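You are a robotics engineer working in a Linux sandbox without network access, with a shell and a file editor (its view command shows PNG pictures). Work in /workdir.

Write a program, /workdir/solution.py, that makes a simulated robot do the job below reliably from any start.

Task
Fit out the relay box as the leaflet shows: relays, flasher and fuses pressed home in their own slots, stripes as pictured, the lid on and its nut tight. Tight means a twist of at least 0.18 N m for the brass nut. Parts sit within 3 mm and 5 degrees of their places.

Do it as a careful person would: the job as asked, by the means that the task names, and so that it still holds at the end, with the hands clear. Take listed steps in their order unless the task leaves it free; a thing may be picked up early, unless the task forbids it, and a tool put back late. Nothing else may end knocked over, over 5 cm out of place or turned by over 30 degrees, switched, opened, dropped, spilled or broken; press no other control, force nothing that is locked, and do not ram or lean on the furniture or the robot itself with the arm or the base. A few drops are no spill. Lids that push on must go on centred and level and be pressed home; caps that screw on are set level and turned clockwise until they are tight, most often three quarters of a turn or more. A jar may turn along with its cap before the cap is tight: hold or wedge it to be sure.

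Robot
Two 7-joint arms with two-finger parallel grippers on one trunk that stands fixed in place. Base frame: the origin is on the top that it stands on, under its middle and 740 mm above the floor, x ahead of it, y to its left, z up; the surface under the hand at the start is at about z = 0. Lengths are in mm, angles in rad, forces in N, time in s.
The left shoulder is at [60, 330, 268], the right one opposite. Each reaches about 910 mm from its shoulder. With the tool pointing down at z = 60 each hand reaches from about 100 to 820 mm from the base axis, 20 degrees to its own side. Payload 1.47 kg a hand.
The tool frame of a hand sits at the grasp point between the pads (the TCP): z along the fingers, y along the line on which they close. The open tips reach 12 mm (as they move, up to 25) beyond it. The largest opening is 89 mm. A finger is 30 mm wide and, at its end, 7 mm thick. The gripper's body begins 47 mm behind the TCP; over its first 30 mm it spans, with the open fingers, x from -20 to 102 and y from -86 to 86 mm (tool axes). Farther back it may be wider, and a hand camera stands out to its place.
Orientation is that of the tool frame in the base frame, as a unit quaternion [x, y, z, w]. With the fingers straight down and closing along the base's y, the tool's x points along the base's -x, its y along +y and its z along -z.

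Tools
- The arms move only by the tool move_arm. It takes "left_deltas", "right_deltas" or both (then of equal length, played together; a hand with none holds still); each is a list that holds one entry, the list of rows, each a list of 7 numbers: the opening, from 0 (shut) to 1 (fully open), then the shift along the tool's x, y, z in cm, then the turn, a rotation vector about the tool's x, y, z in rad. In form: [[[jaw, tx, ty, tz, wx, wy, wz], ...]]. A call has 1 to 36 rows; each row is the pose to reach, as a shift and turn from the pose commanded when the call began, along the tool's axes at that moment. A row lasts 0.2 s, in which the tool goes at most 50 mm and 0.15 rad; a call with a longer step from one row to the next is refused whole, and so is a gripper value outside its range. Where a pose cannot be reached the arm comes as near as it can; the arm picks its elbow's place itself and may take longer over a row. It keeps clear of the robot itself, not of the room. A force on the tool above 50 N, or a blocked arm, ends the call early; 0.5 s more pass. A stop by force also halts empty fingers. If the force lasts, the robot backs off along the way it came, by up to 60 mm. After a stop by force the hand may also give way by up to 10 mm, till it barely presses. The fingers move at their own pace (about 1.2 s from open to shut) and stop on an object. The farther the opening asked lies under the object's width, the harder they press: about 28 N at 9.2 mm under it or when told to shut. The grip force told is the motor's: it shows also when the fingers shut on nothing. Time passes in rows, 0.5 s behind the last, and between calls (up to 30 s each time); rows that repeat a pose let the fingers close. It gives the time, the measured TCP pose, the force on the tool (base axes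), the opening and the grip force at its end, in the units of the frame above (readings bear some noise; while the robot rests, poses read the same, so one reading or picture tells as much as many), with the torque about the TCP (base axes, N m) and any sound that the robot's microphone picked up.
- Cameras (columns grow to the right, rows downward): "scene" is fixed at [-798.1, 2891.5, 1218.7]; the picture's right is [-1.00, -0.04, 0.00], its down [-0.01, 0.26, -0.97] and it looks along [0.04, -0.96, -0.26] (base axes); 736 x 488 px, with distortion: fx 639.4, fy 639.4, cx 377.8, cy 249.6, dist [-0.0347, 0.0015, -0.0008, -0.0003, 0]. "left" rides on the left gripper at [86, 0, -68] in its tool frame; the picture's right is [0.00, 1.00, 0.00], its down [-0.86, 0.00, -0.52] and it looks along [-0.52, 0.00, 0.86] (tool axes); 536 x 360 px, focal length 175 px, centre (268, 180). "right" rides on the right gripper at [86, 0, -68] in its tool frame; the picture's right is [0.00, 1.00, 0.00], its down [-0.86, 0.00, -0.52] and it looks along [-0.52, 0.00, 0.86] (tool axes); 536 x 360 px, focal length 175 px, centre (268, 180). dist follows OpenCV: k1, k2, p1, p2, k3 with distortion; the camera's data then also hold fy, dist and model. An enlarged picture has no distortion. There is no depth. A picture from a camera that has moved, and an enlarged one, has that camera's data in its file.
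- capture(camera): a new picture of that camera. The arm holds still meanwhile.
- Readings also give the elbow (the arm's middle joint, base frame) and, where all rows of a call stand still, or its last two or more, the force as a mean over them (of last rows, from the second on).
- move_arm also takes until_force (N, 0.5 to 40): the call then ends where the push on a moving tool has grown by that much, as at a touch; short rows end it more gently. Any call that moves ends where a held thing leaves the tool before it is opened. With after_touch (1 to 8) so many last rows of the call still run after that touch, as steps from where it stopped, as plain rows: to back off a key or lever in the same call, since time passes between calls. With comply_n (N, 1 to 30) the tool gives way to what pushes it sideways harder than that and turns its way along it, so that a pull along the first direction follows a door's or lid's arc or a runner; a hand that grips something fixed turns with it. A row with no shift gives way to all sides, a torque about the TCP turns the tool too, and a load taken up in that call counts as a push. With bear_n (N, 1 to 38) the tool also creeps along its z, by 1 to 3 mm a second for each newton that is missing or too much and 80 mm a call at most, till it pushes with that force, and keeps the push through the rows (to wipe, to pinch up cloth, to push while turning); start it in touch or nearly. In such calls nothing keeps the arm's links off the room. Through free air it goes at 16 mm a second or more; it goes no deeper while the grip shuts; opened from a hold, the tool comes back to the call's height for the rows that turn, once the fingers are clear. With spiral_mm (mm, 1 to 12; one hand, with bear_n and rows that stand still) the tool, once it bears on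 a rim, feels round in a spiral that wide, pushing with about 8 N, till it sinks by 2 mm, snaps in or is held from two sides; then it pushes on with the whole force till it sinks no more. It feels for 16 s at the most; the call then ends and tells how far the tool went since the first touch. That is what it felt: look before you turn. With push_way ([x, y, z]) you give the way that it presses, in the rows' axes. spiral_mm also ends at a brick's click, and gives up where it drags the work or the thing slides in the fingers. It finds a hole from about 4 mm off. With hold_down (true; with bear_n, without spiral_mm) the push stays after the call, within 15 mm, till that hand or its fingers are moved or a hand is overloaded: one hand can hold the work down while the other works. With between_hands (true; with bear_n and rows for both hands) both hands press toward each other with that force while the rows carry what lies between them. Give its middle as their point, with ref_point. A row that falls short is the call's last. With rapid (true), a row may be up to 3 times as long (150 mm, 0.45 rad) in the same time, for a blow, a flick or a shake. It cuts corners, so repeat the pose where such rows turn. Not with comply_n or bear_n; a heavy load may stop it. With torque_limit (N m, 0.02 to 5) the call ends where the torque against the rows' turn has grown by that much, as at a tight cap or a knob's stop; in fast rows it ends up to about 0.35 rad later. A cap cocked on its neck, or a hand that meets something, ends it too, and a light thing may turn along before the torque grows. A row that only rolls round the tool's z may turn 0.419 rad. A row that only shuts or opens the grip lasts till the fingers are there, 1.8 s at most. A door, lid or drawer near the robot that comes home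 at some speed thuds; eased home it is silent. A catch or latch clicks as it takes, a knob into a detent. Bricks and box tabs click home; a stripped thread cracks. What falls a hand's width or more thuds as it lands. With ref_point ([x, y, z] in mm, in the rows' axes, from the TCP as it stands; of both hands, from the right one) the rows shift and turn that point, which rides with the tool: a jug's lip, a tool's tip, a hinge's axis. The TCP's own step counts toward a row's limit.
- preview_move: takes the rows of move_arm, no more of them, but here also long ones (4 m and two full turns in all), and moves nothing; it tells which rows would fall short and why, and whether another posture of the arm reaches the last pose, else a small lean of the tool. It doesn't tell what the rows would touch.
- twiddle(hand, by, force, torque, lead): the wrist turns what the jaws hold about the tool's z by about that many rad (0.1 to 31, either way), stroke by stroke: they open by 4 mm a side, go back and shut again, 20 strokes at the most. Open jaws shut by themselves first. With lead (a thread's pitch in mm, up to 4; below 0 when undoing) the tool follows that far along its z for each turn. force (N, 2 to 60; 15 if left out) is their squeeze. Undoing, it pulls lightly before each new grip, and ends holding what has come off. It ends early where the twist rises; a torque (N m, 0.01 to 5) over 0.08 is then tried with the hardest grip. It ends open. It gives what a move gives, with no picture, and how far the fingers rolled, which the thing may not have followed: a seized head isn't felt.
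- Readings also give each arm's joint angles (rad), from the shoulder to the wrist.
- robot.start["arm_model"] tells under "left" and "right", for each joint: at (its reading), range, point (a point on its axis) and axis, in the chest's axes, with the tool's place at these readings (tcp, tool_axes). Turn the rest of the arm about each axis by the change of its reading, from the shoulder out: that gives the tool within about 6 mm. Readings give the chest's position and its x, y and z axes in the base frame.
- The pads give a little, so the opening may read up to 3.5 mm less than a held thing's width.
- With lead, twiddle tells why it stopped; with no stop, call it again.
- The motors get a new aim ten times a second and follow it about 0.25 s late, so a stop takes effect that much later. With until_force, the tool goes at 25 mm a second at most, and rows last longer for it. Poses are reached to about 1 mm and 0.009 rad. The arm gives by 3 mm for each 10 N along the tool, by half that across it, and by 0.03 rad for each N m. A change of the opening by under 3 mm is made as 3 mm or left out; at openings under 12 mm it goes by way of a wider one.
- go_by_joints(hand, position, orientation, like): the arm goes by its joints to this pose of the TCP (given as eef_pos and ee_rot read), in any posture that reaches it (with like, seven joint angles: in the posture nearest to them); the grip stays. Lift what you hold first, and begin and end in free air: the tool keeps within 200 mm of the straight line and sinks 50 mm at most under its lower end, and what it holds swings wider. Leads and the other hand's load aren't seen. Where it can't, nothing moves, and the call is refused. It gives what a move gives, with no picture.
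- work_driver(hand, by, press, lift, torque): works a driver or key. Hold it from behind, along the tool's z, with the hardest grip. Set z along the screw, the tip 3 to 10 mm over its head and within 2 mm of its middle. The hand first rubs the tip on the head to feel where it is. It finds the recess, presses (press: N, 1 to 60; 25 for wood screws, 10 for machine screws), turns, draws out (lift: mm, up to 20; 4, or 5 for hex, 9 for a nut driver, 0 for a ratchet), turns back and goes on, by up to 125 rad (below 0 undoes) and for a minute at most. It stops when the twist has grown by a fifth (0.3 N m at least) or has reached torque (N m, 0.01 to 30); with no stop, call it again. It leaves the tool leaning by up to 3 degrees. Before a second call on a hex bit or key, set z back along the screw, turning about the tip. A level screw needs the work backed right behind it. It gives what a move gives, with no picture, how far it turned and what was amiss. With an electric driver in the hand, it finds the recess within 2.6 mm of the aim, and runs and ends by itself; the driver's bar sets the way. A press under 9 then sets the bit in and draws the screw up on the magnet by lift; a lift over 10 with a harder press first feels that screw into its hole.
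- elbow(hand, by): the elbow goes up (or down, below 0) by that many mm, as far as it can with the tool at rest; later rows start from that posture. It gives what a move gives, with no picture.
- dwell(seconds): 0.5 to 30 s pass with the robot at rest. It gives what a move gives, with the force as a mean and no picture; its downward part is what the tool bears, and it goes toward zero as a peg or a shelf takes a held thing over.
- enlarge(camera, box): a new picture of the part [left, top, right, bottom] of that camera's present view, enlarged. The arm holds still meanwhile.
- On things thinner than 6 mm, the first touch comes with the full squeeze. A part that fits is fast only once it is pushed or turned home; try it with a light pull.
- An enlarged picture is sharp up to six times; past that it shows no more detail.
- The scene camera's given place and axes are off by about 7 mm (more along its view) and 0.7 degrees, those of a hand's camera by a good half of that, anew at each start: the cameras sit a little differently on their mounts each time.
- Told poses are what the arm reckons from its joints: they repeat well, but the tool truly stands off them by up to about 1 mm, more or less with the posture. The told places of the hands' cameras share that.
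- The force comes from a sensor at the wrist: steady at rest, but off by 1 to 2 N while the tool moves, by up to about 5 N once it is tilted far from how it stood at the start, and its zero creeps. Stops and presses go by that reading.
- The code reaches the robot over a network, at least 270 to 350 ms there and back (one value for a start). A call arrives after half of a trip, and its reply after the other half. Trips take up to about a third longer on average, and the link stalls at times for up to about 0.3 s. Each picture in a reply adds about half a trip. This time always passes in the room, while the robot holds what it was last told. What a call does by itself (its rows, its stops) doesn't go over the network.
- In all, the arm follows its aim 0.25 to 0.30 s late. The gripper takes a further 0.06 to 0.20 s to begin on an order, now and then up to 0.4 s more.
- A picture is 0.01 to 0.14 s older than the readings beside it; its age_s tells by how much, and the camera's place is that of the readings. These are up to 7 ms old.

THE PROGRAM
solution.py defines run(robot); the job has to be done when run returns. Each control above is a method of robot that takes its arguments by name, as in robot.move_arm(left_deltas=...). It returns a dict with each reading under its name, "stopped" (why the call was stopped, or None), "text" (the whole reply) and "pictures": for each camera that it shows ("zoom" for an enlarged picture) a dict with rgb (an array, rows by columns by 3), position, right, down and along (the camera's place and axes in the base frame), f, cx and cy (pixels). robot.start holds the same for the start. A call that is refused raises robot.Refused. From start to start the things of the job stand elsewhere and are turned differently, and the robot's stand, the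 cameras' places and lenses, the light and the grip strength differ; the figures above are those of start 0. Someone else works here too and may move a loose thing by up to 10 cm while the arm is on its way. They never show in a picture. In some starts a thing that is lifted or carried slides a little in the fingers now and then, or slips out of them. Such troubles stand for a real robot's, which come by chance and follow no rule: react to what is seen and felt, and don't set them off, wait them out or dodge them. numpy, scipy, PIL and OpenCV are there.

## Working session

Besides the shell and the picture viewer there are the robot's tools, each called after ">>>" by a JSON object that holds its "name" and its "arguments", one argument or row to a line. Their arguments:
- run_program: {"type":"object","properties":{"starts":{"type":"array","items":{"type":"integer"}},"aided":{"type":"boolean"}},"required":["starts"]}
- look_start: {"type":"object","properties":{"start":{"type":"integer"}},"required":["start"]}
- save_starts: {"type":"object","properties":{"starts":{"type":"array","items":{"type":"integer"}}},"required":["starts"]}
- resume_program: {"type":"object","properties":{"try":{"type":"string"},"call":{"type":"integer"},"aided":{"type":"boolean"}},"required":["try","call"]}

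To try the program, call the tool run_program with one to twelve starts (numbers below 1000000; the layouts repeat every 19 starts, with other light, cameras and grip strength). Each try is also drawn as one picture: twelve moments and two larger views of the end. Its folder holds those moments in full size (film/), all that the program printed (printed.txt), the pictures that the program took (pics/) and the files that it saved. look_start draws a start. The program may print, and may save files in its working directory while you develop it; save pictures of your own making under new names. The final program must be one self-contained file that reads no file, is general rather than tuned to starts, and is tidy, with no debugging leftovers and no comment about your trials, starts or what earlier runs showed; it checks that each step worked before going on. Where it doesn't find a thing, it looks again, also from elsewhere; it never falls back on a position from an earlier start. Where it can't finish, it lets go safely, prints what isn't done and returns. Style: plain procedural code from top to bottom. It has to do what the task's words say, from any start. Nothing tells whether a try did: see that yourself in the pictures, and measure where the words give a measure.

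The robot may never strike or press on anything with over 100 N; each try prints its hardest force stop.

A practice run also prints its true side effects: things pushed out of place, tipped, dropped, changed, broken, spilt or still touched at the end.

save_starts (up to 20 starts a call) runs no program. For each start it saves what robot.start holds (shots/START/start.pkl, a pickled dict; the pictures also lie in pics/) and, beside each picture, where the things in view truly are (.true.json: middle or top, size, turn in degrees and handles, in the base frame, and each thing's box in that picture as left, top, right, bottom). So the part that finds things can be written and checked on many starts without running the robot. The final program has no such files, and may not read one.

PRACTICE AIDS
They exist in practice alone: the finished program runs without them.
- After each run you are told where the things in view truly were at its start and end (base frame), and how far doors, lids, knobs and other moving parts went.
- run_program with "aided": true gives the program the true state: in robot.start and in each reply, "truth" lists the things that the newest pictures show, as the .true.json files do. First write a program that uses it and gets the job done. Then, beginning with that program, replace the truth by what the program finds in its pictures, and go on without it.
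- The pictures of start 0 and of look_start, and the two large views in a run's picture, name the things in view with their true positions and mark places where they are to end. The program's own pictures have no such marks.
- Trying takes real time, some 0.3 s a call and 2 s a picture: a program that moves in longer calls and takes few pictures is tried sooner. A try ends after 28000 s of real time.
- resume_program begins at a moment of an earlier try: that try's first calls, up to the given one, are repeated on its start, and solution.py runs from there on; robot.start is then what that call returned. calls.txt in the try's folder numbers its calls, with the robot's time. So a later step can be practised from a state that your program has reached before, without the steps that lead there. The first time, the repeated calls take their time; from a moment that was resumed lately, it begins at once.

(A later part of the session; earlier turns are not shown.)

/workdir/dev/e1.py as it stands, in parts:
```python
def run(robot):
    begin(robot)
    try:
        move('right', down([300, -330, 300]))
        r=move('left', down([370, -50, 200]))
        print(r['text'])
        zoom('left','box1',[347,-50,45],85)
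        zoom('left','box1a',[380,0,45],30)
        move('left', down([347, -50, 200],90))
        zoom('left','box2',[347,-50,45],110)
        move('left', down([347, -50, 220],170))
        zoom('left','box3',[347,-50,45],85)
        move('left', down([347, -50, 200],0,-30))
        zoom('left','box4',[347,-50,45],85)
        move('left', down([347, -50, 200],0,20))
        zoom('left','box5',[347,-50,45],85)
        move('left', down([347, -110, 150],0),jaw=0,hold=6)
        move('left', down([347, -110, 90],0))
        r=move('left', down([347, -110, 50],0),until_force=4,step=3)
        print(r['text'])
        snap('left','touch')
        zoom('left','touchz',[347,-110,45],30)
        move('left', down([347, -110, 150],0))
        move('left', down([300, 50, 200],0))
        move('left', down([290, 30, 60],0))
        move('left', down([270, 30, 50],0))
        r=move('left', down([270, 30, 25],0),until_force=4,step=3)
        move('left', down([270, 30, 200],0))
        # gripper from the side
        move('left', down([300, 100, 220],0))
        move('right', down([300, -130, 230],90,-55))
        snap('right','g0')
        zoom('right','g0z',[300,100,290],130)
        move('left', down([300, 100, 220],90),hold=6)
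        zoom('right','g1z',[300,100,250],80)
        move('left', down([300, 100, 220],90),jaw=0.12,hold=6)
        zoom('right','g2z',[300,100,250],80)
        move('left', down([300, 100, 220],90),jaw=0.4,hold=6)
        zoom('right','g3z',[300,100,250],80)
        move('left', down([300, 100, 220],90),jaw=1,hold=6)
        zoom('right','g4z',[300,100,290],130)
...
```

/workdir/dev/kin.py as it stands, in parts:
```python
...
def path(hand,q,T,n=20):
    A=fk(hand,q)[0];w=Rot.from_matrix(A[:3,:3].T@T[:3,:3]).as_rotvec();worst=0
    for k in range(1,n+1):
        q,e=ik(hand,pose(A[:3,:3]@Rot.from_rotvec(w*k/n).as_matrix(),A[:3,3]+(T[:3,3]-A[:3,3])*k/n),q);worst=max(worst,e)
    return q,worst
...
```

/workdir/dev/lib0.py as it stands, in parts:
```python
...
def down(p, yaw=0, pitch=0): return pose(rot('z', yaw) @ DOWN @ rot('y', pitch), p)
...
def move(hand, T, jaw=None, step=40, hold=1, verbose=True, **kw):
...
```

```bash
cd /workdir; python3 - <<'E'
s=open('dev/e1.py').read()
s=s.replace("down([300, -330, 300])","down([330, -330, 300],-90)")
s=s.replace("347, -110","310, -125").replace("[347,-110,45]","[310,-125,45]")
s=s.replace("""        move('left', down([300, 50, 200],0))
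        move('left', down([290, 30, 60],0))
        move('left', down([270, 30, 50],0))
        r=move('left', down([270, 30, 25],0),until_force=4,step=3)
        move('left', down([270, 30, 200],0))
""","""        move('left', down([230, -100, 150],0))
        move('left', down([230, -100, 50],0))
        r=move('left', down([230, -100, 25],0),until_force=4,step=3)
        move('left', down([230, -100, 200],0))
""")
s=s.replace("down([300, -130, 230],90,-55))","down([330, -200, 250],-90,60))\n        move('right', down([330, -70, 180],-90,110))")
s=s.replace("[300, 100, 220]","[330, 130, 220]").replace("[300,100,","[330,130,")
open('dev/e1.py','w').write(s)
E
cat dev/lib0.py dev/e1.py > solution.py
```

```text
(no output)
```

```bash
cd /workdir; python3 - <<'E'
s=open('dev/e1.py').read()
s=s.replace("[330, -200, 250]","[330, -200, 330]").replace("[330, -70, 180]","[330, -50, 310]")
s=s.replace("[330, 130, 220]","[330, 130, 350]").replace("[330,130,290]","[330,130,420]").replace("[330,130,250]","[330,130,380]")
open('dev/e1.py','w').write(s)
E
cat dev/lib0.py dev/e1.py > solution.py
```

```text
(no output)
```

>>> {"name": "run_program", "arguments": {
  "starts": [0],
  "aided": true
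}}

```text
start 0: the program ran to its end; ended at 64 s after 35 calls; force stops 0; side effects: none; picture: runs/004_start0/film.png
truly, at the start (base frame, mm): clear lid middle [357.0, -295.0, 43.0], turned -86.0 degrees; blade fuse middle [307.0, 266.0, 17.0], turned 77.0 degrees; blade fuse middle [314.0, 324.0, 17.0], turned 77.0 degrees; blade fuse middle [237.0, 100.0, 35.0], turned -90.0 degrees; blade fuse middle [426.0, 304.0, 17.0], turned -108.0 degrees; blade fuse middle [236.0, -12.0, 17.0], turned -70.0 degrees; blade fuse middle [300.0, 198.0, 17.0], turned -81.0 degrees; lamp relay middle [362.0, 275.0, 38.0], turned -90.0 degrees; lamp relay middle [362.0, 107.0, 38.0], turned 0.0 degrees; horn relay middle [362.0, 219.0, 38.0], turned -180.0 degrees; flasher can middle [362.0, 163.0, 41.0], turned -90.0 degrees; brass nut middle [201.0, -338.0, 20.0], turned 150.0 degrees; relay box middle [347.0, -50.0, 69.0], turned -90.0 degrees; wiring leaflet middle [580.0, -15.0, 133.0], turned -92.0 degrees; wiring board middle [312.0, -50.0, 15.0], turned -90.0 degrees; ignition coil box middle [302.0, 425.0, 28.0], turned -84.0 degrees
truly, at the end (base frame, mm): clear lid middle [357.0, -295.0, 43.0], turned -86.0 degrees; blade fuse middle [307.0, 266.0, 17.0], turned 77.0 degrees; blade fuse middle [314.0, 324.0, 17.0], turned 78.0 degrees; blade fuse middle [237.0, 100.0, 35.0], turned -90.0 degrees; blade fuse middle [426.0, 304.0, 17.0], turned -108.0 degrees; blade fuse middle [236.0, -12.0, 17.0], turned -71.0 degrees; blade fuse middle [300.0, 198.0, 17.0], turned -82.0 degrees; lamp relay middle [362.0, 275.0, 38.0], turned -90.0 degrees; lamp relay middle [362.0, 107.0, 38.0], turned 0.0 degrees; horn relay middle [362.0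, 219.0, 38.0], turned -180.0 degrees; flasher can middle [362.0, 163.0, 41.0], turned -90.0 degrees; relay box middle [347.0, -50.0, 69.0], turned -90.0 degrees; wiring board middle [312.0, -50.0, 15.0], turned -90.0 degrees; wiring leaflet middle [580.0, -15.0, 133.0], turned -92.0 degrees; ignition coil box middle [302.0, 425.0, 28.0], turned -84.0 degrees
s z of: [1.047, -5.76]
chest position: [0.1, 0.2, 268.1]
chest axes: [[1.0, 0.0, 0.0], [0.0, 1.0, 0.0], [0.0, 0.0, 1.0]]
stopped in row 5 (left hand): the force on the tool changed by as much as was asked; the commanded pose now lies on the row's line, as far along as the tool got
left to [ 310. -125.  150.] err [ 0.7  0.6 -0.1] [-0.11 -0.23  0.34] F [-0.1, 0.1, 0.0] w 0.0 22.9 None q [1.312, 0.251, -0.258, 1.969, 0.073, 0.932, -2.129] t 32.2 2.1 []
left to [ 230. -100.  150.] err [ 0.3  1.4 -0.1] [-0.11 -0.34  0.34] F [-0.1, 0.1, 0.1] w 0.0 22.8 None q [1.388, 0.07, -0.194, 2.197, 0.01, 0.876, -1.96] t 33.9 1.6 []
left to [ 230. -100.   50.] err [-0.2  1.2  0.2] [-0.11 -0.23  0.34] F [-0.3, -0.1, -0.1] w 0.0 22.8 None q [1.403, 0.278, -0.208, 2.272, 0.093, 0.6, -2.019] t 35.5 1.3 []
left to [ 230. -100.   25.] err [  0.2   1.2 -12.1] [-0.23 -0.23  0.34] F [0.1, 0.4, 0.5] w 0.0 22.2 stopped in row 7 (left hand): the force on the tool changed by as much as was asked; the commanded pose now lies on the row's line, as far along as the tool got q [1.395, 0.309, -0.195, 2.274, 0.101, 0.569, -2.025] t 37.7 2.4 []
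left to [ 230. -100.  200.] err [-0.5  0.7 -0.3] [ 0.23  0.11 -0.23] F [-0.1, 0.1, 0.0] w 0.0 22.3 None q [1.372, 0.002, -0.18, 2.122, 0.005, 1.016, -1.948] t 39.7 2.8 []
left to [330. 130. 350.] err [0.  1.1 0.3] [ 0.11  0.11 -0.11] F [-0.1, 0.0, -0.1] w 0.0 22.5 None q [1.19, -0.538, -0.408, 2.142, -0.202, 1.501, -2.29] t 42.4 2.1 []
right to [ 330. -200.  330.] err [-0.46 -0.5  -0.2 ] [-0.01  0.02  0.18] F [-0.1, 0.1, -0.1] w 88.7 0.1 None q [0.642, -0.937, -0.702, 2.656, 0.532, 1.171, -1.621] t 45.2 2.2 []
right to [330. -50. 310.] err [ 0.59 -0.2   0.43] [ 0.06  0.17 -0.34] F [-0.2, -0.2, -0.1] w 88.7 0.1 None q [1.611, -1.108, -1.461, 2.798, 1.405, 0.817, -2.723] t 47.7 2.3 []
left to [330. 130. 350.] err [-0.6  0.4  0.4] [ 0.    0.16 -0.08] F [-0.2, 0.0, 0.0] w 0.0 22.9 None q [0.85, -0.49, -0.161, 2.149, -0.073, 1.477, -0.853] t 53.2 3.7 []
left to [330. 130. 350.] err [-0.6  0.4  0.4] [ 0.    0.16 -0.08] F [-0.2, -0.1, -0.1] w 10.8 0.0 None q [0.85, -0.489, -0.161, 2.149, -0.073, 1.477, -0.855] t 56.4 1.8 []
left to [330. 130. 350.] err [-0.6  0.4  0.4] [ 0.    0.16 -0.08] F [-0.2, -0.1, 0.0] w 35.9 0.1 None q [0.85, -0.489, -0.161, 2.149, -0.073, 1.477, -0.855] t 59.7 2.1 []
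left to [330. 130. 350.] err [-0.6  0.4  0.4] [ 0.    0.16 -0.08] F [-0.2, -0.1, -0.1] w 88.7 0.1 None q [0.85, -0.49, -0.161, 2.149, -0.073, 1.477, -0.855] t 63.6 2.3 []
```

```bash
cd /workdir; cat runs/004*/printed.txt
```

```text
right to [ 330. -330.  300.] err [-0.3  0.   0.2] [-0.08  0.24  0.  ] F [-0.1, -0.1, 0.1] w 88.7 0.0 None q [0.398, -0.77, -0.281, 2.447, -0.192, 1.443, -1.353] t 3.5 2.1 []
left to [370. -50. 200.] err [-0.6  0.1  0.3] [0.   0.11 0.  ] F [-0.2, 0.0, 0.1] w 88.7 0.0 None q [1.213, 0.101, -0.34, 2.009, 0.04, 1.037, -2.288] t 6.2 1.6 []
time_s: 6.2
left_eef_pos: [370.6, -49.9, 199.7]
left_ee_rot: [0.0, 1.0, 0.0, -0.001]
left_force: [-0.2, 0.0, 0.1]
left_torque: [-0.01, -0.02, 0.0]
left_grip_width: 88.7
left_gripper_force: 0.0
left_joint angles: [1.213, 0.101, -0.34, 2.009, 0.04, 1.037, -2.288]
left_elbow: [103.9, 261.9, 554.2]
right_eef_pos: [330.1, -330.2, 299.8]
right_ee_rot: [0.707, 0.707, 0.002, -0.001]
right_force: [0.1, 0.1, 0.0]
right_torque: [-0.02, 0.02, 0.0]
right_grip_width: 88.7
right_gripper_force: 0.1
right_joint angles: [0.398, -0.77, -0.281, 2.447, -0.194, 1.443, -1.353]
right_elbow: [-89.1, -409.0, 514.1]
left joints allow a turn about the tool's z of: [0.698, -5.411]
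chest position: [0.1, 0.2, 268.1]
chest axes: [[1.0, -0.0001, 0.0], [0.0001, 1.0, 0.0], [0.0, 0.0, 1.0]]
left to [347. -50. 200.] err [ 0.  -0.1 -0.2] [ 0.08 -0.08  0.08] F [-0.1, -0.1, 0.1] w 88.7 0.0 None q [1.239, 0.054, -0.321, 2.063, 0.019, 1.028, -0.663] t 10.8 2.2 []
left to [347. -50. 220.] err [ 0.29 -0.66  0.2 ] [-0.01 -0.11  0.1 ] F [-0.1, 0.0, 0.0] w 88.7 0.1 None q [1.222, 0.033, -0.304, 2.03, 0.014, 1.082, 0.737] t 14.5 2.0 []
left to [347. -50. 200.] err [-0.41  0.2   0.7 ] [-0.14 -0.02 -0.08] F [0.7, 0.4, 0.1] w 88.7 0.1 None q [1.187, -0.082, -0.106, 2.32, -0.7, 0.773, -1.58] t 20.6 3.4 []
left to [347. -50. 200.] err [-0.6  -0.2  -0.11] [0.09 0.04 0.13] F [-0.5, 0.0, -0.2] w 88.7 0.1 None q [1.107, 0.246, -0.335, 1.813, 0.33, 1.363, -2.485] t 23.5 1.5 []
left to [ 310. -125.  150.] err [ 0.3 -0.1 -0.1] [ 0.11  0.23 -0.23] F [0.1, 0.2, -0.1] w 0.0 22.6 None q [1.309, 0.253, -0.258, 1.965, 0.086, 0.932, -2.129] t 26.6 1.7 []
left to [ 310. -125.   90.] err [-0.2  0.1  0.4] [ 0.11  0.23 -0.23] F [-0.1, 0.0, -0.1] w 0.0 22.4 None q [1.281, 0.351, -0.227, 2.021, 0.115, 0.782, -2.152] t 28.1 1.3 []
left to [ 310. -125.   50.] err [ -0.4  -0.5 -33.2] [ 0.11  0.23 -0.23] F [0.2, -0.2, 0.3] w 0.0 23.0 stopped in row 5 (left hand): the force on the tool changed by as much as was asked; the commanded pose now lies on the row's line, as far along as the tool got q [1.312, 0.367, -0.258, 2.023, 0.138, 0.768, -2.168] t 29.9 2.0 []
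time_s: 29.9
left_eef_pos: [310.4, -125.5, 83.2]
left_ee_rot: [-0.002, 1.0, -0.001, -0.002]
left_force: [0.2, -0.2, 0.3]
left_torque: [-0.03, 0.0, 0.01]
left_grip_width: 0.0
left_gripper_force: 23.0
left_joint angles: [1.312, 0.367, -0.258, 2.023, 0.138, 0.768, -2.168]
left_elbow: [112.0, 186.1, 523.0]
right_eef_pos: [330.1, -330.1, 299.8]
right_ee_rot: [0.707, 0.707, 0.002, -0.001]
right_force: [0.0, 0.1, 0.0]
right_torque: [-0.01, 0.0, 0.0]
right_grip_width: 88.7
right_gripper_force: 0.1
right_joint angles: [0.4, -0.77, -0.281, 2.447, -0.192, 1.443, -1.353]
right_elbow: [-88.9, -407.9, 514.0]
left joints allow a turn about the tool's z of: [1.047, -5.76]
chest position: [0.1, 0.2, 268.1]
chest axes: [[1.0, 0.0, 0.0], [0.0, 1.0, 0.0], [0.0, 0.0, 1.0]]
stopped in row 5 (left hand): the force on the tool changed by as much as was asked; the commanded pose now lies on the row's line, as far along as the tool got
left to [ 310. -125.  150.] err [ 0.7  0.6 -0.1] [-0.11 -0.23  0.34] F [-0.1, 0.1, 0.0] w 0.0 22.9 None q [1.312, 0.251, -0.258, 1.969, 0.073, 0.932, -2.129] t 32.2 2.1 []
left to [ 230. -100.  150.] err [ 0.3  1.4 -0.1] [-0.11 -0.34  0.34] F [-0.1, 0.1, 0.1] w 0.0 22.8 None q [1.388, 0.07, -0.194, 2.197, 0.01, 0.876, -1.96] t 33.9 1.6 []
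left to [ 230. -100.   50.] err [-0.2  1.2  0.2] [-0.11 -0.23  0.34] F [-0.3, -0.1, -0.1] w 0.0 22.8 None q [1.403, 0.278, -0.208, 2.272, 0.093, 0.6, -2.019] t 35.5 1.3 []
left to [ 230. -100.   25.] err [  0.2   1.2 -12.1] [-0.23 -0.23  0.34] F [0.1, 0.4, 0.5] w 0.0 22.2 stopped in row 7 (left hand): the force on the tool changed by as much as was asked; the commanded pose now lies on the row's line, as far along as the tool got q [1.395, 0.309, -0.195, 2.274, 0.101, 0.569, -2.025] t 37.7 2.4 []
left to [ 230. -100.  200.] err [-0.5  0.7 -0.3] [ 0.23  0.11 -0.23] F [-0.1, 0.1, 0.0] w 0.0 22.3 None q [1.372, 0.002, -0.18, 2.122, 0.005, 1.016, -1.948] t 39.7 2.8 []
left to [330. 130. 350.] err [0.  1.1 0.3] [ 0.11  0.11 -0.11] F [-0.1, 0.0, -0.1] w 0.0 22.5 None q [1.19, -0.538, -0.408, 2.142, -0.202, 1.501, -2.29] t 42.4 2.1 []
right to [ 330. -200.  330.] err [-0.46 -0.5  -0.2 ] [-0.01  0.02  0.18] F [-0.1, 0.1, -0.1] w 88.7 0.1 None q [0.642, -0.937, -0.702, 2.656, 0.532, 1.171, -1.621] t 45.2 2.2 []
right to [330. -50. 310.] err [ 0.59 -0.2   0.43] [ 0.06  0.17 -0.34] F [-0.2, -0.2, -0.1] w 88.7 0.1 None q [1.611, -1.108, -1.461, 2.798, 1.405, 0.817, -2.723] t 47.7 2.3 []
left to [330. 130. 350.] err [-0.6  0.4  0.4] [ 0.    0.16 -0.08] F [-0.2, 0.0, 0.0] w 0.0 22.9 None q [0.85, -0.49, -0.161, 2.149, -0.073, 1.477, -0.853] t 53.2 3.7 []
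left to [330. 130. 350.] err [-0.6  0.4  0.4] [ 0.    0.16 -0.08] F [-0.2, -0.1, -0.1] w 10.8 0.0 None q [0.85, -0.489, -0.161, 2.149, -0.073, 1.477, -0.855] t 56.4 1.8 []
left to [330. 130. 350.] err [-0.6  0.4  0.4] [ 0.    0.16 -0.08] F [-0.2, -0.1, 0.0] w 35.9 0.1 None q [0.85, -0.489, -0.161, 2.149, -0.073, 1.477, -0.855] t 59.7 2.1 []
left to [330. 130. 350.] err [-0.6  0.4  0.4] [ 0.    0.16 -0.08] F [-0.2, -0.1, -0.1] w 88.7 0.1 None q [0.85, -0.49, -0.161, 2.149, -0.073, 1.477, -0.855] t 63.6 2.3 []
```

```bash
cd /workdir; cat > dev/sheet.py <<'E'
import sys,pickle,cv2,numpy as np,glob
d=sorted(glob.glob('/workdir/runs/'+sys.argv[1]+'*'))[-1]
L=pickle.load(open(d+'/log.pkl','rb'))
sel=sys.argv[2] if len(sys.argv)>2 else ':'
idx=eval('list(range(len(L)))['+sel+']') if ':' in sel else [int(x) for x in sel.split(',')]
cols=int(sys.argv[3]) if len(sys.argv)>3 else 3
sc=float(sys.argv[4]) if len(sys.argv)>4 else 1
ims=[]
for i in idx:
    im=cv2.resize(L[i]['rgb'][...,::-1],(int(536*sc),int(360*sc)),interpolation=cv2.INTER_CUBIC if sc>1 else cv2.INTER_AREA).copy()
    cv2.putText(im,f"{i} {L[i]['name']}",(4,14),0,.5,(0,255,255),1);ims.append(im)
while len(ims)%cols: ims.append(ims[0]*0)
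cv2.imwrite('/workdir/v/a.png',np.vstack([np.hstack(ims[i:i+cols]) for i in range(0,len(ims),cols)]))
print(len(L))
E
python3 dev/sheet.py 004
```

```text
14
```

View /workdir/v/a.png

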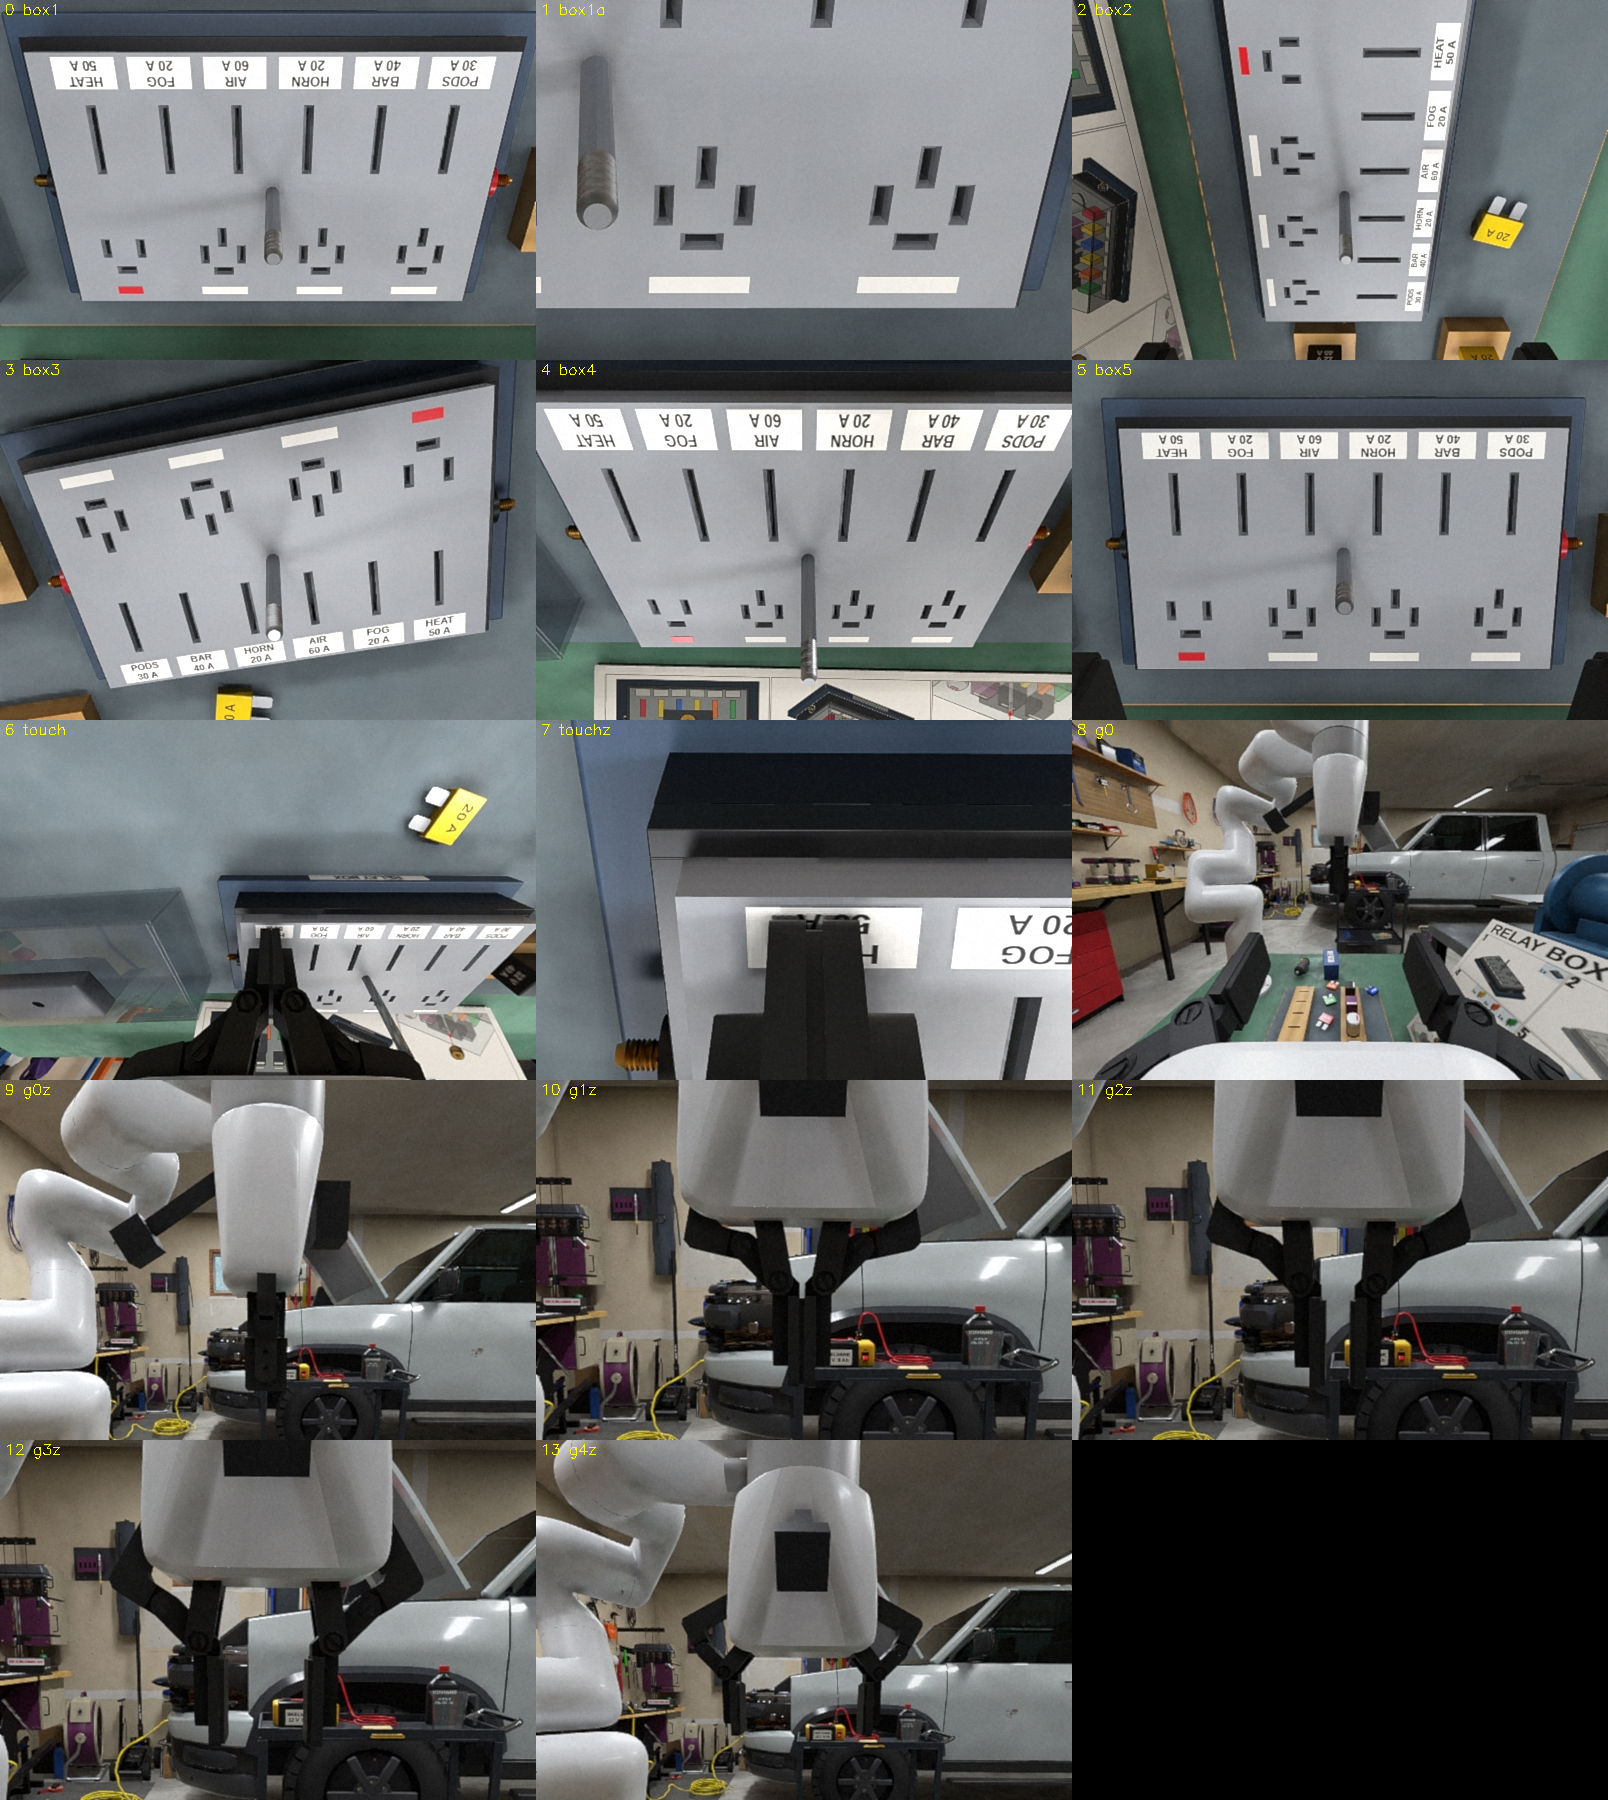

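```bash
cd /workdir; cat > dev/rect.py <<'E'
import pickle,cv2,numpy as np,glob
def load(n): return pickle.load(open(sorted(glob.glob('/workdir/runs/'+n+'*'))[-1]+'/log.pkl','rb'))
def rect(p,o,u,v,ur,vr,s,grid=10):
    U,V=np.meshgrid(np.arange(ur[0],ur[1],1/s),np.arange(vr[0],vr[1],1/s))
    P=np.array(o)+U[...,None]*np.array(u)+V[...,None]*np.array(v)-p['position']
    z=P@p['along'];x=P@p['right']/z*p['f']+p['cx']-.5;y=P@p['down']/z*p['f']+p['cy']-.5
    im=cv2.remap(p['rgb'],x.astype('f4'),y.astype('f4'),cv2.INTER_CUBIC)[...,::-1].copy()
    if grid:
        im2=im.copy()
        for a in range(int(np.ceil(ur[0]/grid))*grid,int(ur[1]),grid):
            X=int(round((a-ur[0])*s));cv2.line(im2,(X,0),(X,im.shape[0]),(0,255,0),1);cv2.putText(im2,str(a),(X+2,12),0,.4,(0,255,255),1)
        for a in range(int(np.ceil(vr[0]/grid))*grid,int(vr[1]),grid):
            X=int(round((a-vr[0])*s));cv2.line(im2,(0,X),(im.shape[1],X),(0,255,0),1);cv2.putText(im2,str(a),(2,X-2),0,.4,(0,255,255),1)
        im=cv2.addWeighted(im,.5,im2,.5,0)
    return im
def gam(im,g=.5): return (255*(im/255.)**g).astype('u1')
E
cat > /tmp/a.py <<'E'
import sys;sys.path.insert(0,'/workdir/dev')
from rect import *
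L=load('004')
ims=[]
for i,xo in [(11,-15),(12,-15)]:
    p=dict(L[i]);p['rgb']=gam(p['rgb']);T=p['tcp']['left']
    ims.append(rect(p,T[:3,3]+T[:3,0]*-xo,T[:3,1],T[:3,2],(-80,80),(-70,35),5))
a=np.hstack(ims)
p=dict(L[9]);p['rgb']=gam(p['rgb']);T=p['tcp']['left']
b=rect(p,T[:3,3],T[:3,0],T[:3,2],(-80,120),(-140,35),4)
p=dict(L[13]);p['rgb']=gam(p['rgb']);T=p['tcp']['left']
c=rect(p,T[:3,3]+T[:3,0]*10,T[:3,1],T[:3,2],(-100,100),(-140,35),4)
cv2.imwrite('/workdir/v/a.png',np.vstack([a,np.hstack([b,c])]))
E
python3 /tmp/a.py
```

```text
(no output)
```

View /workdir/v/a.png

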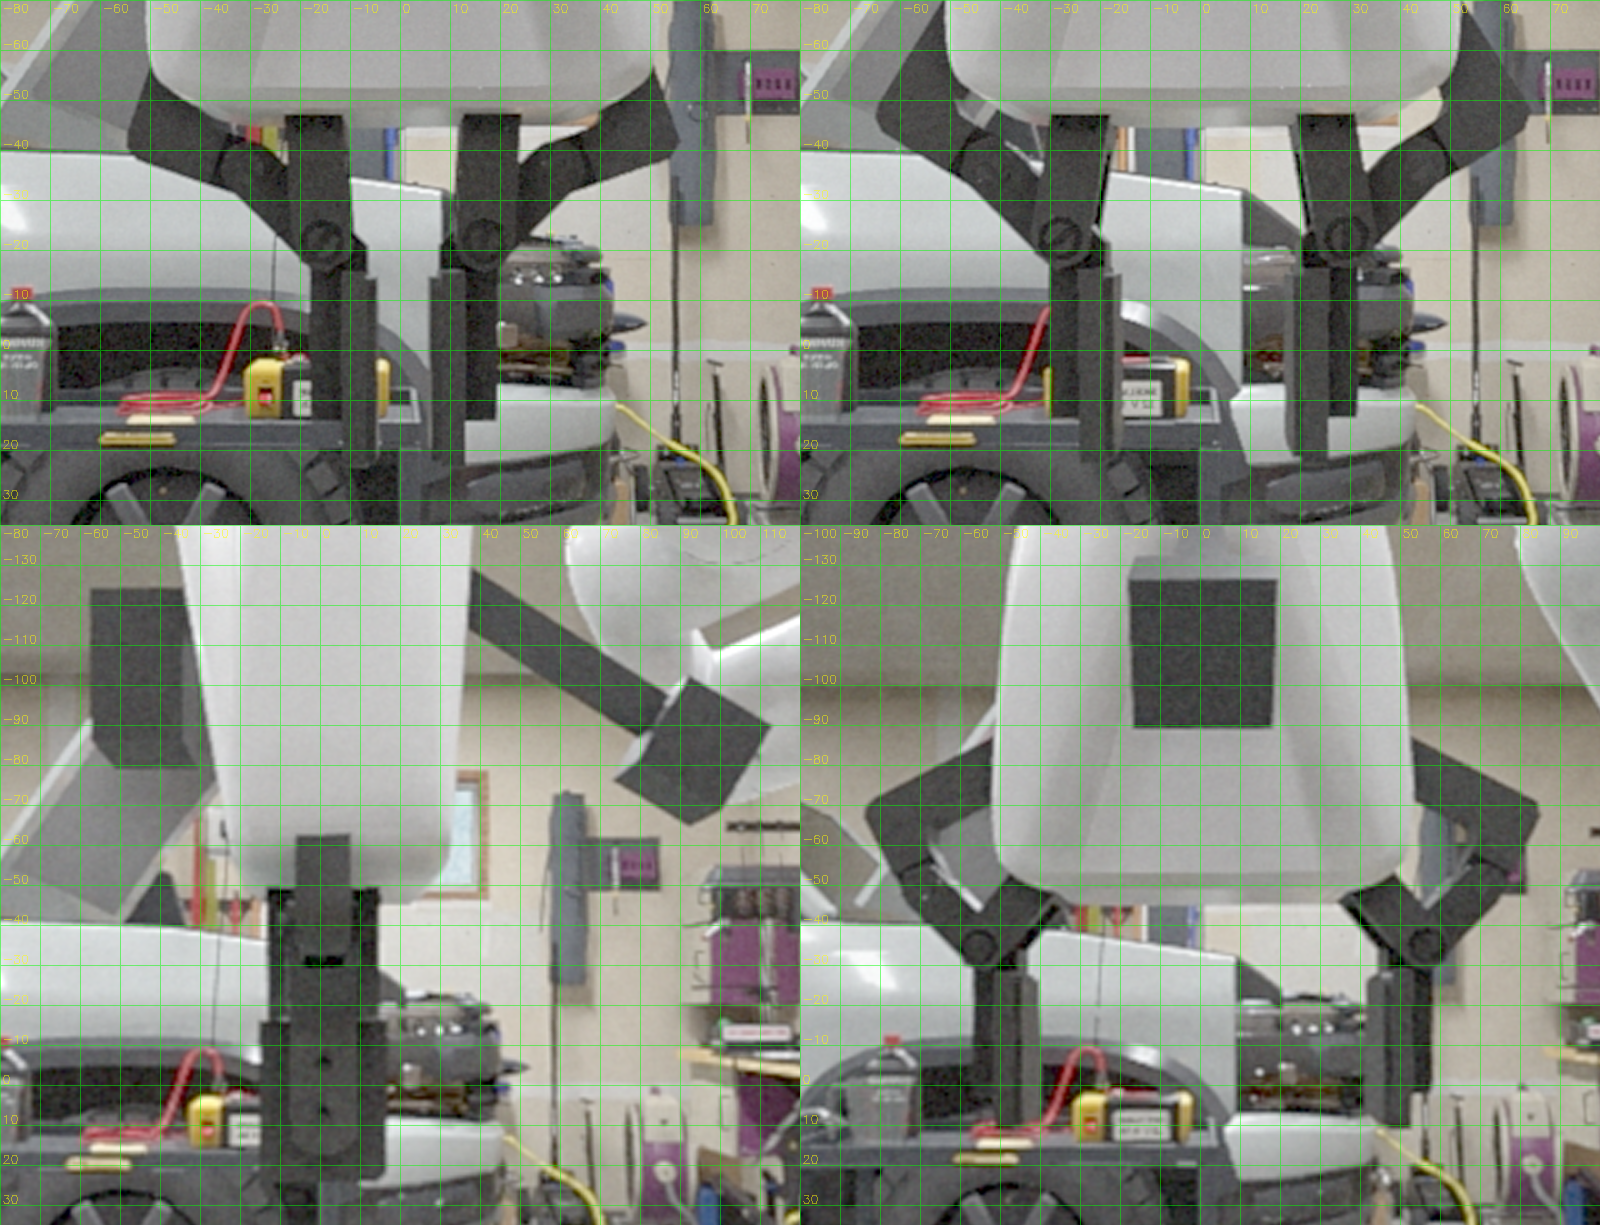

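```bash
cd /workdir; cat > /tmp/a.py <<'E'
import sys;sys.path.insert(0,'/workdir/dev')
from rect import *
L=load('004')
a=rect(L[5],[347,-50,58],[0,-1,0],[-1,0,0],(-100,100),(-60,60),8)
b=rect(L[1],[347,-50,58],[0,-1,0],[-1,0,0],(-85,-5),(-57,-7),10,5)
c=rect(L[3],[347,-50,58],[0,-1,0],[-1,0,0],(10,90),(-57,-7),10,5)
cv2.imwrite('/workdir/v/a.png',np.vstack([a,np.hstack([b,c])]))
E
python3 /tmp/a.py
```

```text
(no output)
```

View /workdir/v/a.png

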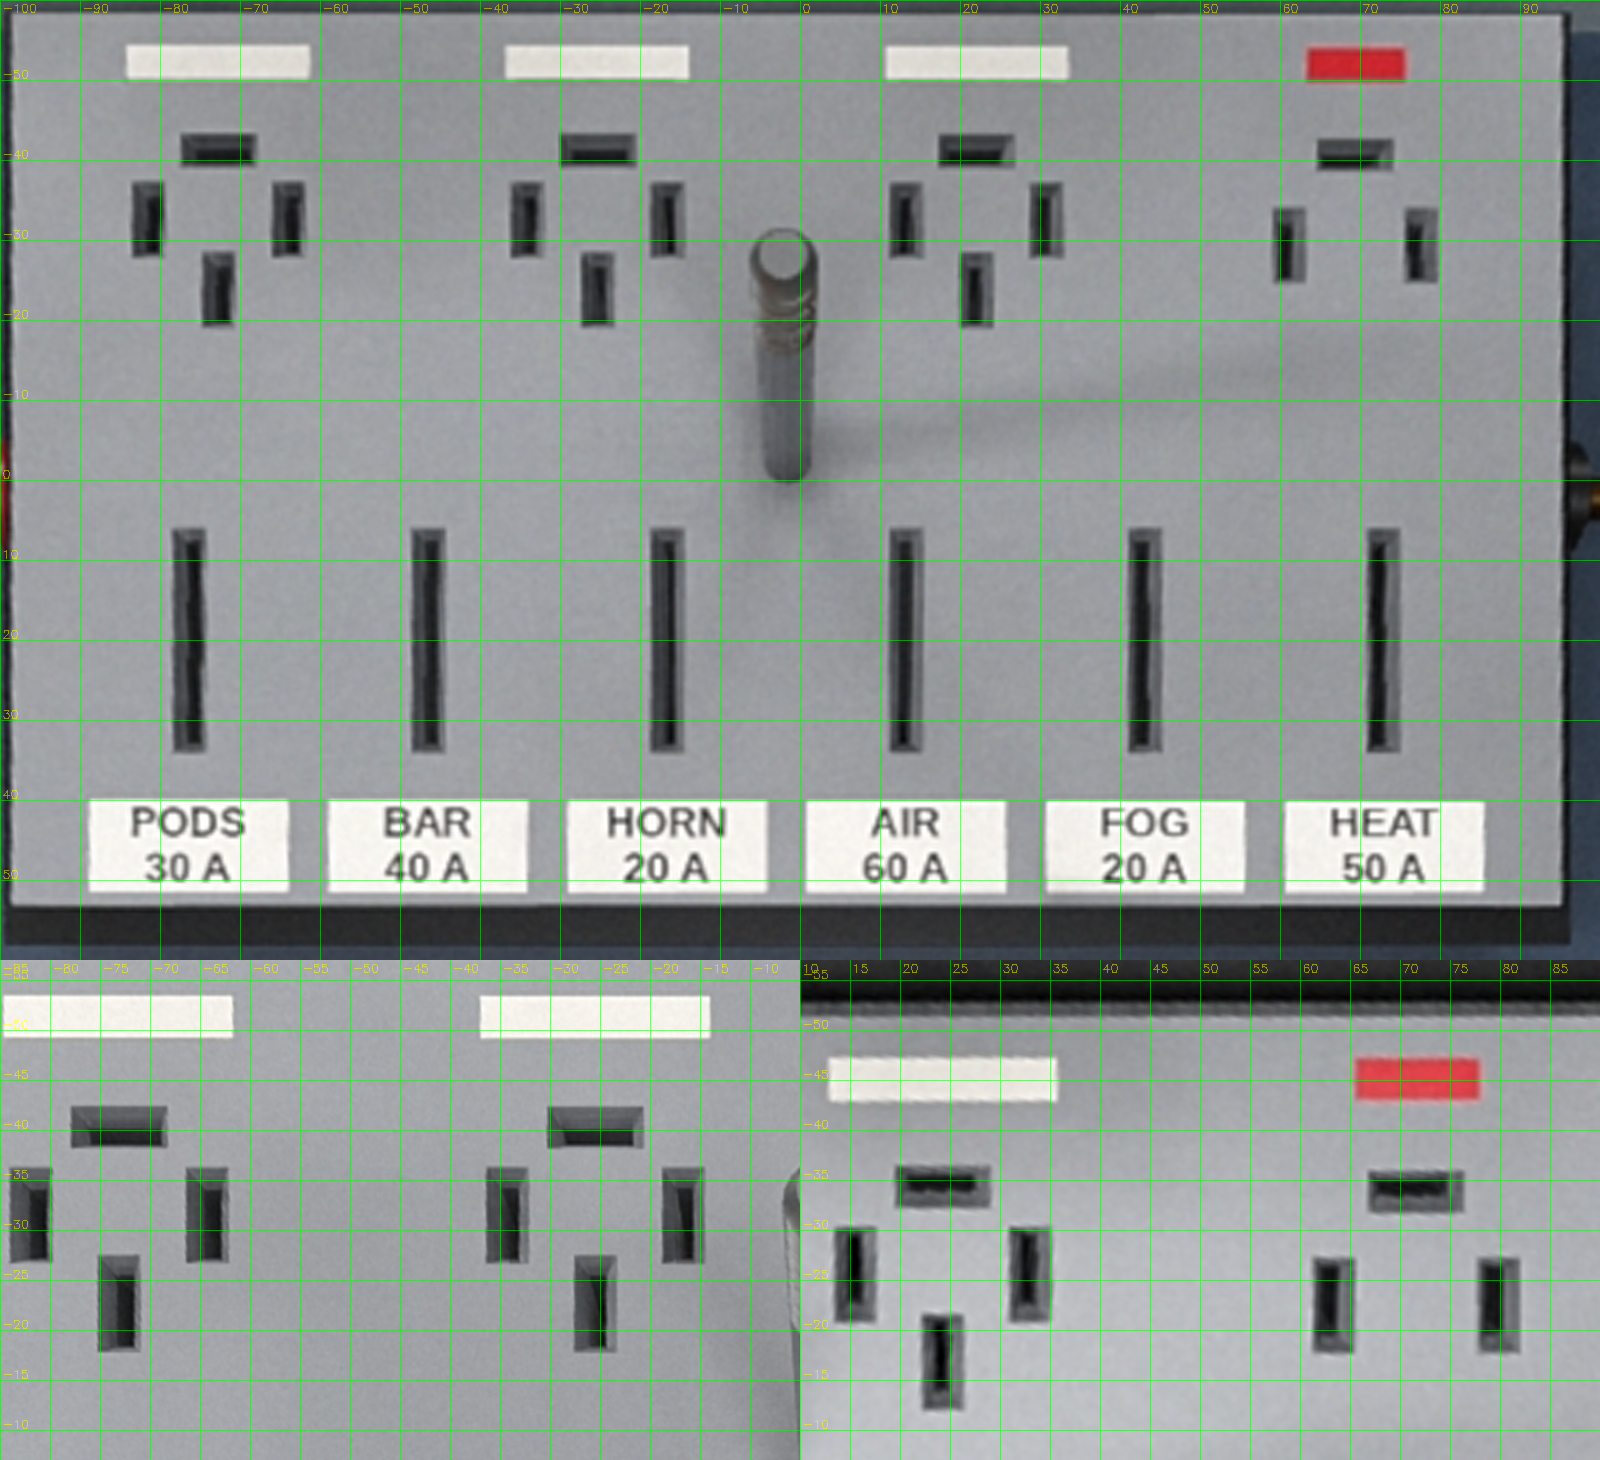

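```bash
cd /workdir
cat > dev/lib1.py <<'E'
import numpy as np, cv2, pickle, time
from scipy.spatial.transform import Rotation as Rot
np.set_printoptions(precision=2, suppress=True, linewidth=170)
DOWN = np.diag([-1.0, 1.0, -1.0])
S = {}
inv = np.linalg.inv
def note(*a):
    with open('notes.txt', 'a') as f: print('[%.0f]' % S['last']['time_s'], *a, file=f)
def pose(R, p=(0, 0, 0)):
    T = np.eye(4); T[:3, :3] = R; T[:3, 3] = p
    return T
def shift(x=0, y=0, z=0): return pose(np.eye(3), (x, y, z))
def rot(ax, deg): return Rot.from_euler(ax, deg, degrees=True).as_matrix()
def spin(w): return cv2.Rodrigues(np.asarray(w, float))[0]
def rotvec(R): return Rot.from_matrix(R[:3, :3]).as_rotvec()
def down(p, yaw=0, pitch=0): return pose(rot('z', yaw) @ DOWN @ rot('y', pitch), p)
def tcp(hand):
    r = S['last']
    return pose(Rot.from_quat(r[hand + '_ee_rot']).as_matrix(), r[hand + '_eef_pos'])
def begin(robot):
    S['robot'] = robot; S['last'] = robot.start
    S['cmd'] = {h: tcp(h) for h in ('left', 'right')}
    S['jaw'] = {h: min(1, robot.start[h + '_grip_width'] / 88.7) for h in ('left', 'right')}
    S['log'] = []; S['truth'] = {}
    S['arm'] = robot.start.get('arm_model') or pickle.load(open('/workdir/shots/0/start.pkl', 'rb'))['arm_model']
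def fk(hand, q):
    m = S['arm'][hand]; T = shift(*S['last']['chest position']); pts = []; axs = []
    for a, p, at, angle in zip(np.array(m['axis']), np.array(m['point']), m['at'], q):
        pts.append(T[:3, :3] @ p + T[:3, 3]); axs.append(T[:3, :3] @ a)
        R = spin(a * (angle - at))
        T = T @ pose(R, p - R @ p)
    return T @ pose(np.array(m['tool_axes']).T, m['tcp']), np.array(pts), np.array(axs)
def follow(hand, q, poses):
    q = np.array(q, float); lo, hi = np.array(S['arm'][hand]['range']).T; margin = 9
    for T in poses:
        for k in range(12):
            F, p, a = fk(hand, q)
            e = np.r_[(T[:3, 3] - F[:3, 3]) / 300, cv2.Rodrigues(T[:3, :3] @ F[:3, :3].T)[0].ravel()]
            if np.linalg.norm(e) < 3e-3: break
            J = np.vstack([np.cross(a, F[:3, 3] - p).T / 300, a.T])
            dq = J.T @ np.linalg.solve(J @ J.T + 1e-3 * np.eye(6), e)
            q += dq * min(1, 0.4 / np.abs(dq).max())
        else: return q, -9
        margin = min(margin, (q - lo).min(), (hi - q).min())
    return q, margin
def line(A, B, extra=0, step=45, turn=0.14):
    z = A[:3, :3].T @ B[:3, 2]; ax = np.cross([0, 0, 1], z)
    swing = ax / max(np.linalg.norm(ax), 1e-9) * np.arccos(np.clip(z[2], -1, 1))
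    twist = rotvec(spin(-swing) @ A[:3, :3].T @ B[:3, :3])[2] + 2 * np.pi * extra
    d = B[:3, 3] - A[:3, 3]
    n = int(max(1, np.ceil(np.linalg.norm(d) / step), np.ceil(np.hypot(np.linalg.norm(swing), twist) * 1.03 / turn)))
    return [pose(A[:3, :3] @ spin(swing * t) @ spin([0, 0, twist * t]), A[:3, 3] + d * t) for t in np.arange(1, n + 1) / n]
def route(hand, B):
    q = S['last'][hand + '_joint angles']; best = None
    for extra in (0, 1, -1):
        P = line(S['cmd'][hand], B, extra)
        m = follow(hand, q, P[len(P) % 3 - 1 if len(P) % 3 else 2::3])[1]
        if best is None or m > best[0] + 0.05: best = (m, P)
        if m > 0.1: break
    return best
def play(hand, P, jaw=None, hold=0, **kw):
    if jaw is not None: S['jaw'][hand] = jaw
    P = list(P) + [P[-1]] * hold
    while P:
        n = 36 if kw else 21 if len(P) > 22 else 22
        part, P = P[:n], P[n:]
        A = S['cmd'][hand]; rows = []
        for T in part:
            D = inv(A) @ T
            rows.append([float(x) for x in (S['jaw'][hand], *(D[:3, 3] / 10), *rotvec(D))])
        r = S['robot'].move_arm(**{hand + '_deltas': [rows]}, **kw)
        S['last'] = r; T = part[-1]
        E = inv(T) @ tcp(hand)
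        S['cmd'][hand] = T.copy()
        if r['stopped'] or 'bear_n' in kw: S['cmd'][hand][:3, 3] = tcp(hand)[:3, 3]
        extra = [l for l in r['text'].split('\n') if not l.startswith(('left_', 'right_', 'chest', 'time_s', 'left joints', 'right joints'))]
        note(hand, 'to', T[:3, 3], 'err', E[:3, 3], np.degrees(rotvec(E)), 'F', r[hand + '_force'], 'w', r[hand + '_grip_width'], r[hand + '_gripper_force'], 'q', np.array(r[hand + '_joint angles']), kw, *extra)
        if r['stopped']: break
    return r
def move(hand, T, jaw=None, step=45, hold=0, **kw):
    return play(hand, line(S['cmd'][hand], T, step=step), jaw, hold, **kw)
def travel(hand, T, jaw=None):
    m, P = route(hand, T)
    if m < 0.05: note('margin', m)
    return play(hand, P, jaw)
def grip(hand, mm):
    return play(hand, [S['cmd'][hand]], mm / 88.9)
def snap(hand, name, box=None):
    r = S['robot'].capture(camera=hand) if box is None else S['robot'].enlarge(camera=hand, box=[int(b) for b in box])
    p = dict(r['pictures'][hand if box is None else 'zoom'])
    p.update(name=name, hand=hand, tcp={h: tcp(h) for h in ('left', 'right')}, width={h: S['last'][h + '_grip_width'] for h in ('left', 'right')}, truth=r.get('truth'), box=box)
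    for t in r.get('truth') or []:
        if 'centre' in t: S['truth'][t['name'], tuple(np.round(np.array(t['centre']) / 4))] = t
    S['log'].append(p)
    return p
def proj(hand, P):
    c = (np.linalg.inv(tcp(hand)) @ [*P, 1])[:3] - [86, 0, -68]
    z = c @ [-0.5164, 0, 0.8563]
    return np.array([268 + 175.3 * c[1] / z, 180 + 175.3 * (c @ [-0.8563, 0, -0.5164]) / z]), z
def zoom(hand, name, P, half):
    (u, v), z = proj(hand, P)
    h = np.clip(175.3 * half / z, 30, 180); w = h * 536 / 360
    u = np.clip(u, w, 536 - w); v = np.clip(v, h, 360 - h)
    return snap(hand, name, [u - w, v - h, u + w, v + h])
def things(name):
    out = []
    for k, t in S['truth'].items():
        if t['name'] == name and all(np.linalg.norm(np.subtract(t['centre'], o['centre'])) > 10 for o in out): out.append(t)
    return out
def save():
    pickle.dump(S['log'], open('log.pkl', 'wb'))
E
cat > dev/e2.py <<'E'
def run(robot):
    begin(robot)
    try:
        travel('left', down([380, 240, 380], 20, 15))
        travel('right', down([380, -220, 380], -20, 15))
        snap('left', 'wideL', [0, 0, 536, 360]); snap('right', 'wideR', [0, 0, 536, 360])
        zoom('left', 'survL', [290, 240, 12], 230); zoom('right', 'survR', [290, -220, 12], 230)
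        box = np.array(things('relay box')[0]['centre']); box[2] = 58
        for hand, s in (('right', -1), ('left', 1)):
            for yaw, pitch, d in ((0, 0, (20, 0, 150)), (80, 0, (0, 40 * s, 190)), (160, 10, (-50, 0, 170))):
                travel(hand, down(box + d, s * yaw, pitch))
                zoom(hand, 'deck', box, 90)
            travel(hand, down([330, 250 * s, 300], 90 * s))
        lid = np.array(things('clear lid')[0]['centre'])
        for yaw in (-20, -110):
            T = down([lid[0], lid[1], 220], yaw); travel('right', T @ shift(-30))
            zoom('right', 'lid', lid, 110)
        for n in things('brass nut')[:1]:
            c = np.array(n['centre'])
            for yaw in (-90, -180):
                travel('right', down([c[0], c[1], 170], yaw)); zoom('right', 'nut', c, 30)
        travel('right', down([330, -300, 300], -90))
        for f in sorted(things('blade fuse'), key=lambda t: t['centre'][1]):
            c = np.array(f['centre'])
            travel('left', down([c[0], c[1], 170], 40) @ shift(-50)); zoom('left', 'fuse', c, 45)
            travel('left', down([c[0], c[1], 160], 40) @ shift(20)); zoom('left', 'fuse', c, 45)
        c = np.array(things('horn relay')[0]['centre'])
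        travel('left', down([c[0], c[1] - 28, 200], 20) @ shift(-50)); zoom('left', 'rack', c - [0, 28, 0], 90)
        T = down([300, 200, 200], 0); travel('left', T)
        for k in range(4):
            move('left', S['cmd']['left'] @ inv(tcp('left')) @ T)
        for k in range(4):
            move('left', S['cmd']['left'] @ shift(0, 0.2))
        for k in range(4):
            move('left', S['cmd']['left'] @ shift(0, 0, 5))
    finally:
        save()
E
cat dev/lib1.py dev/e2.py > solution.py
```

```text
(no output)
```

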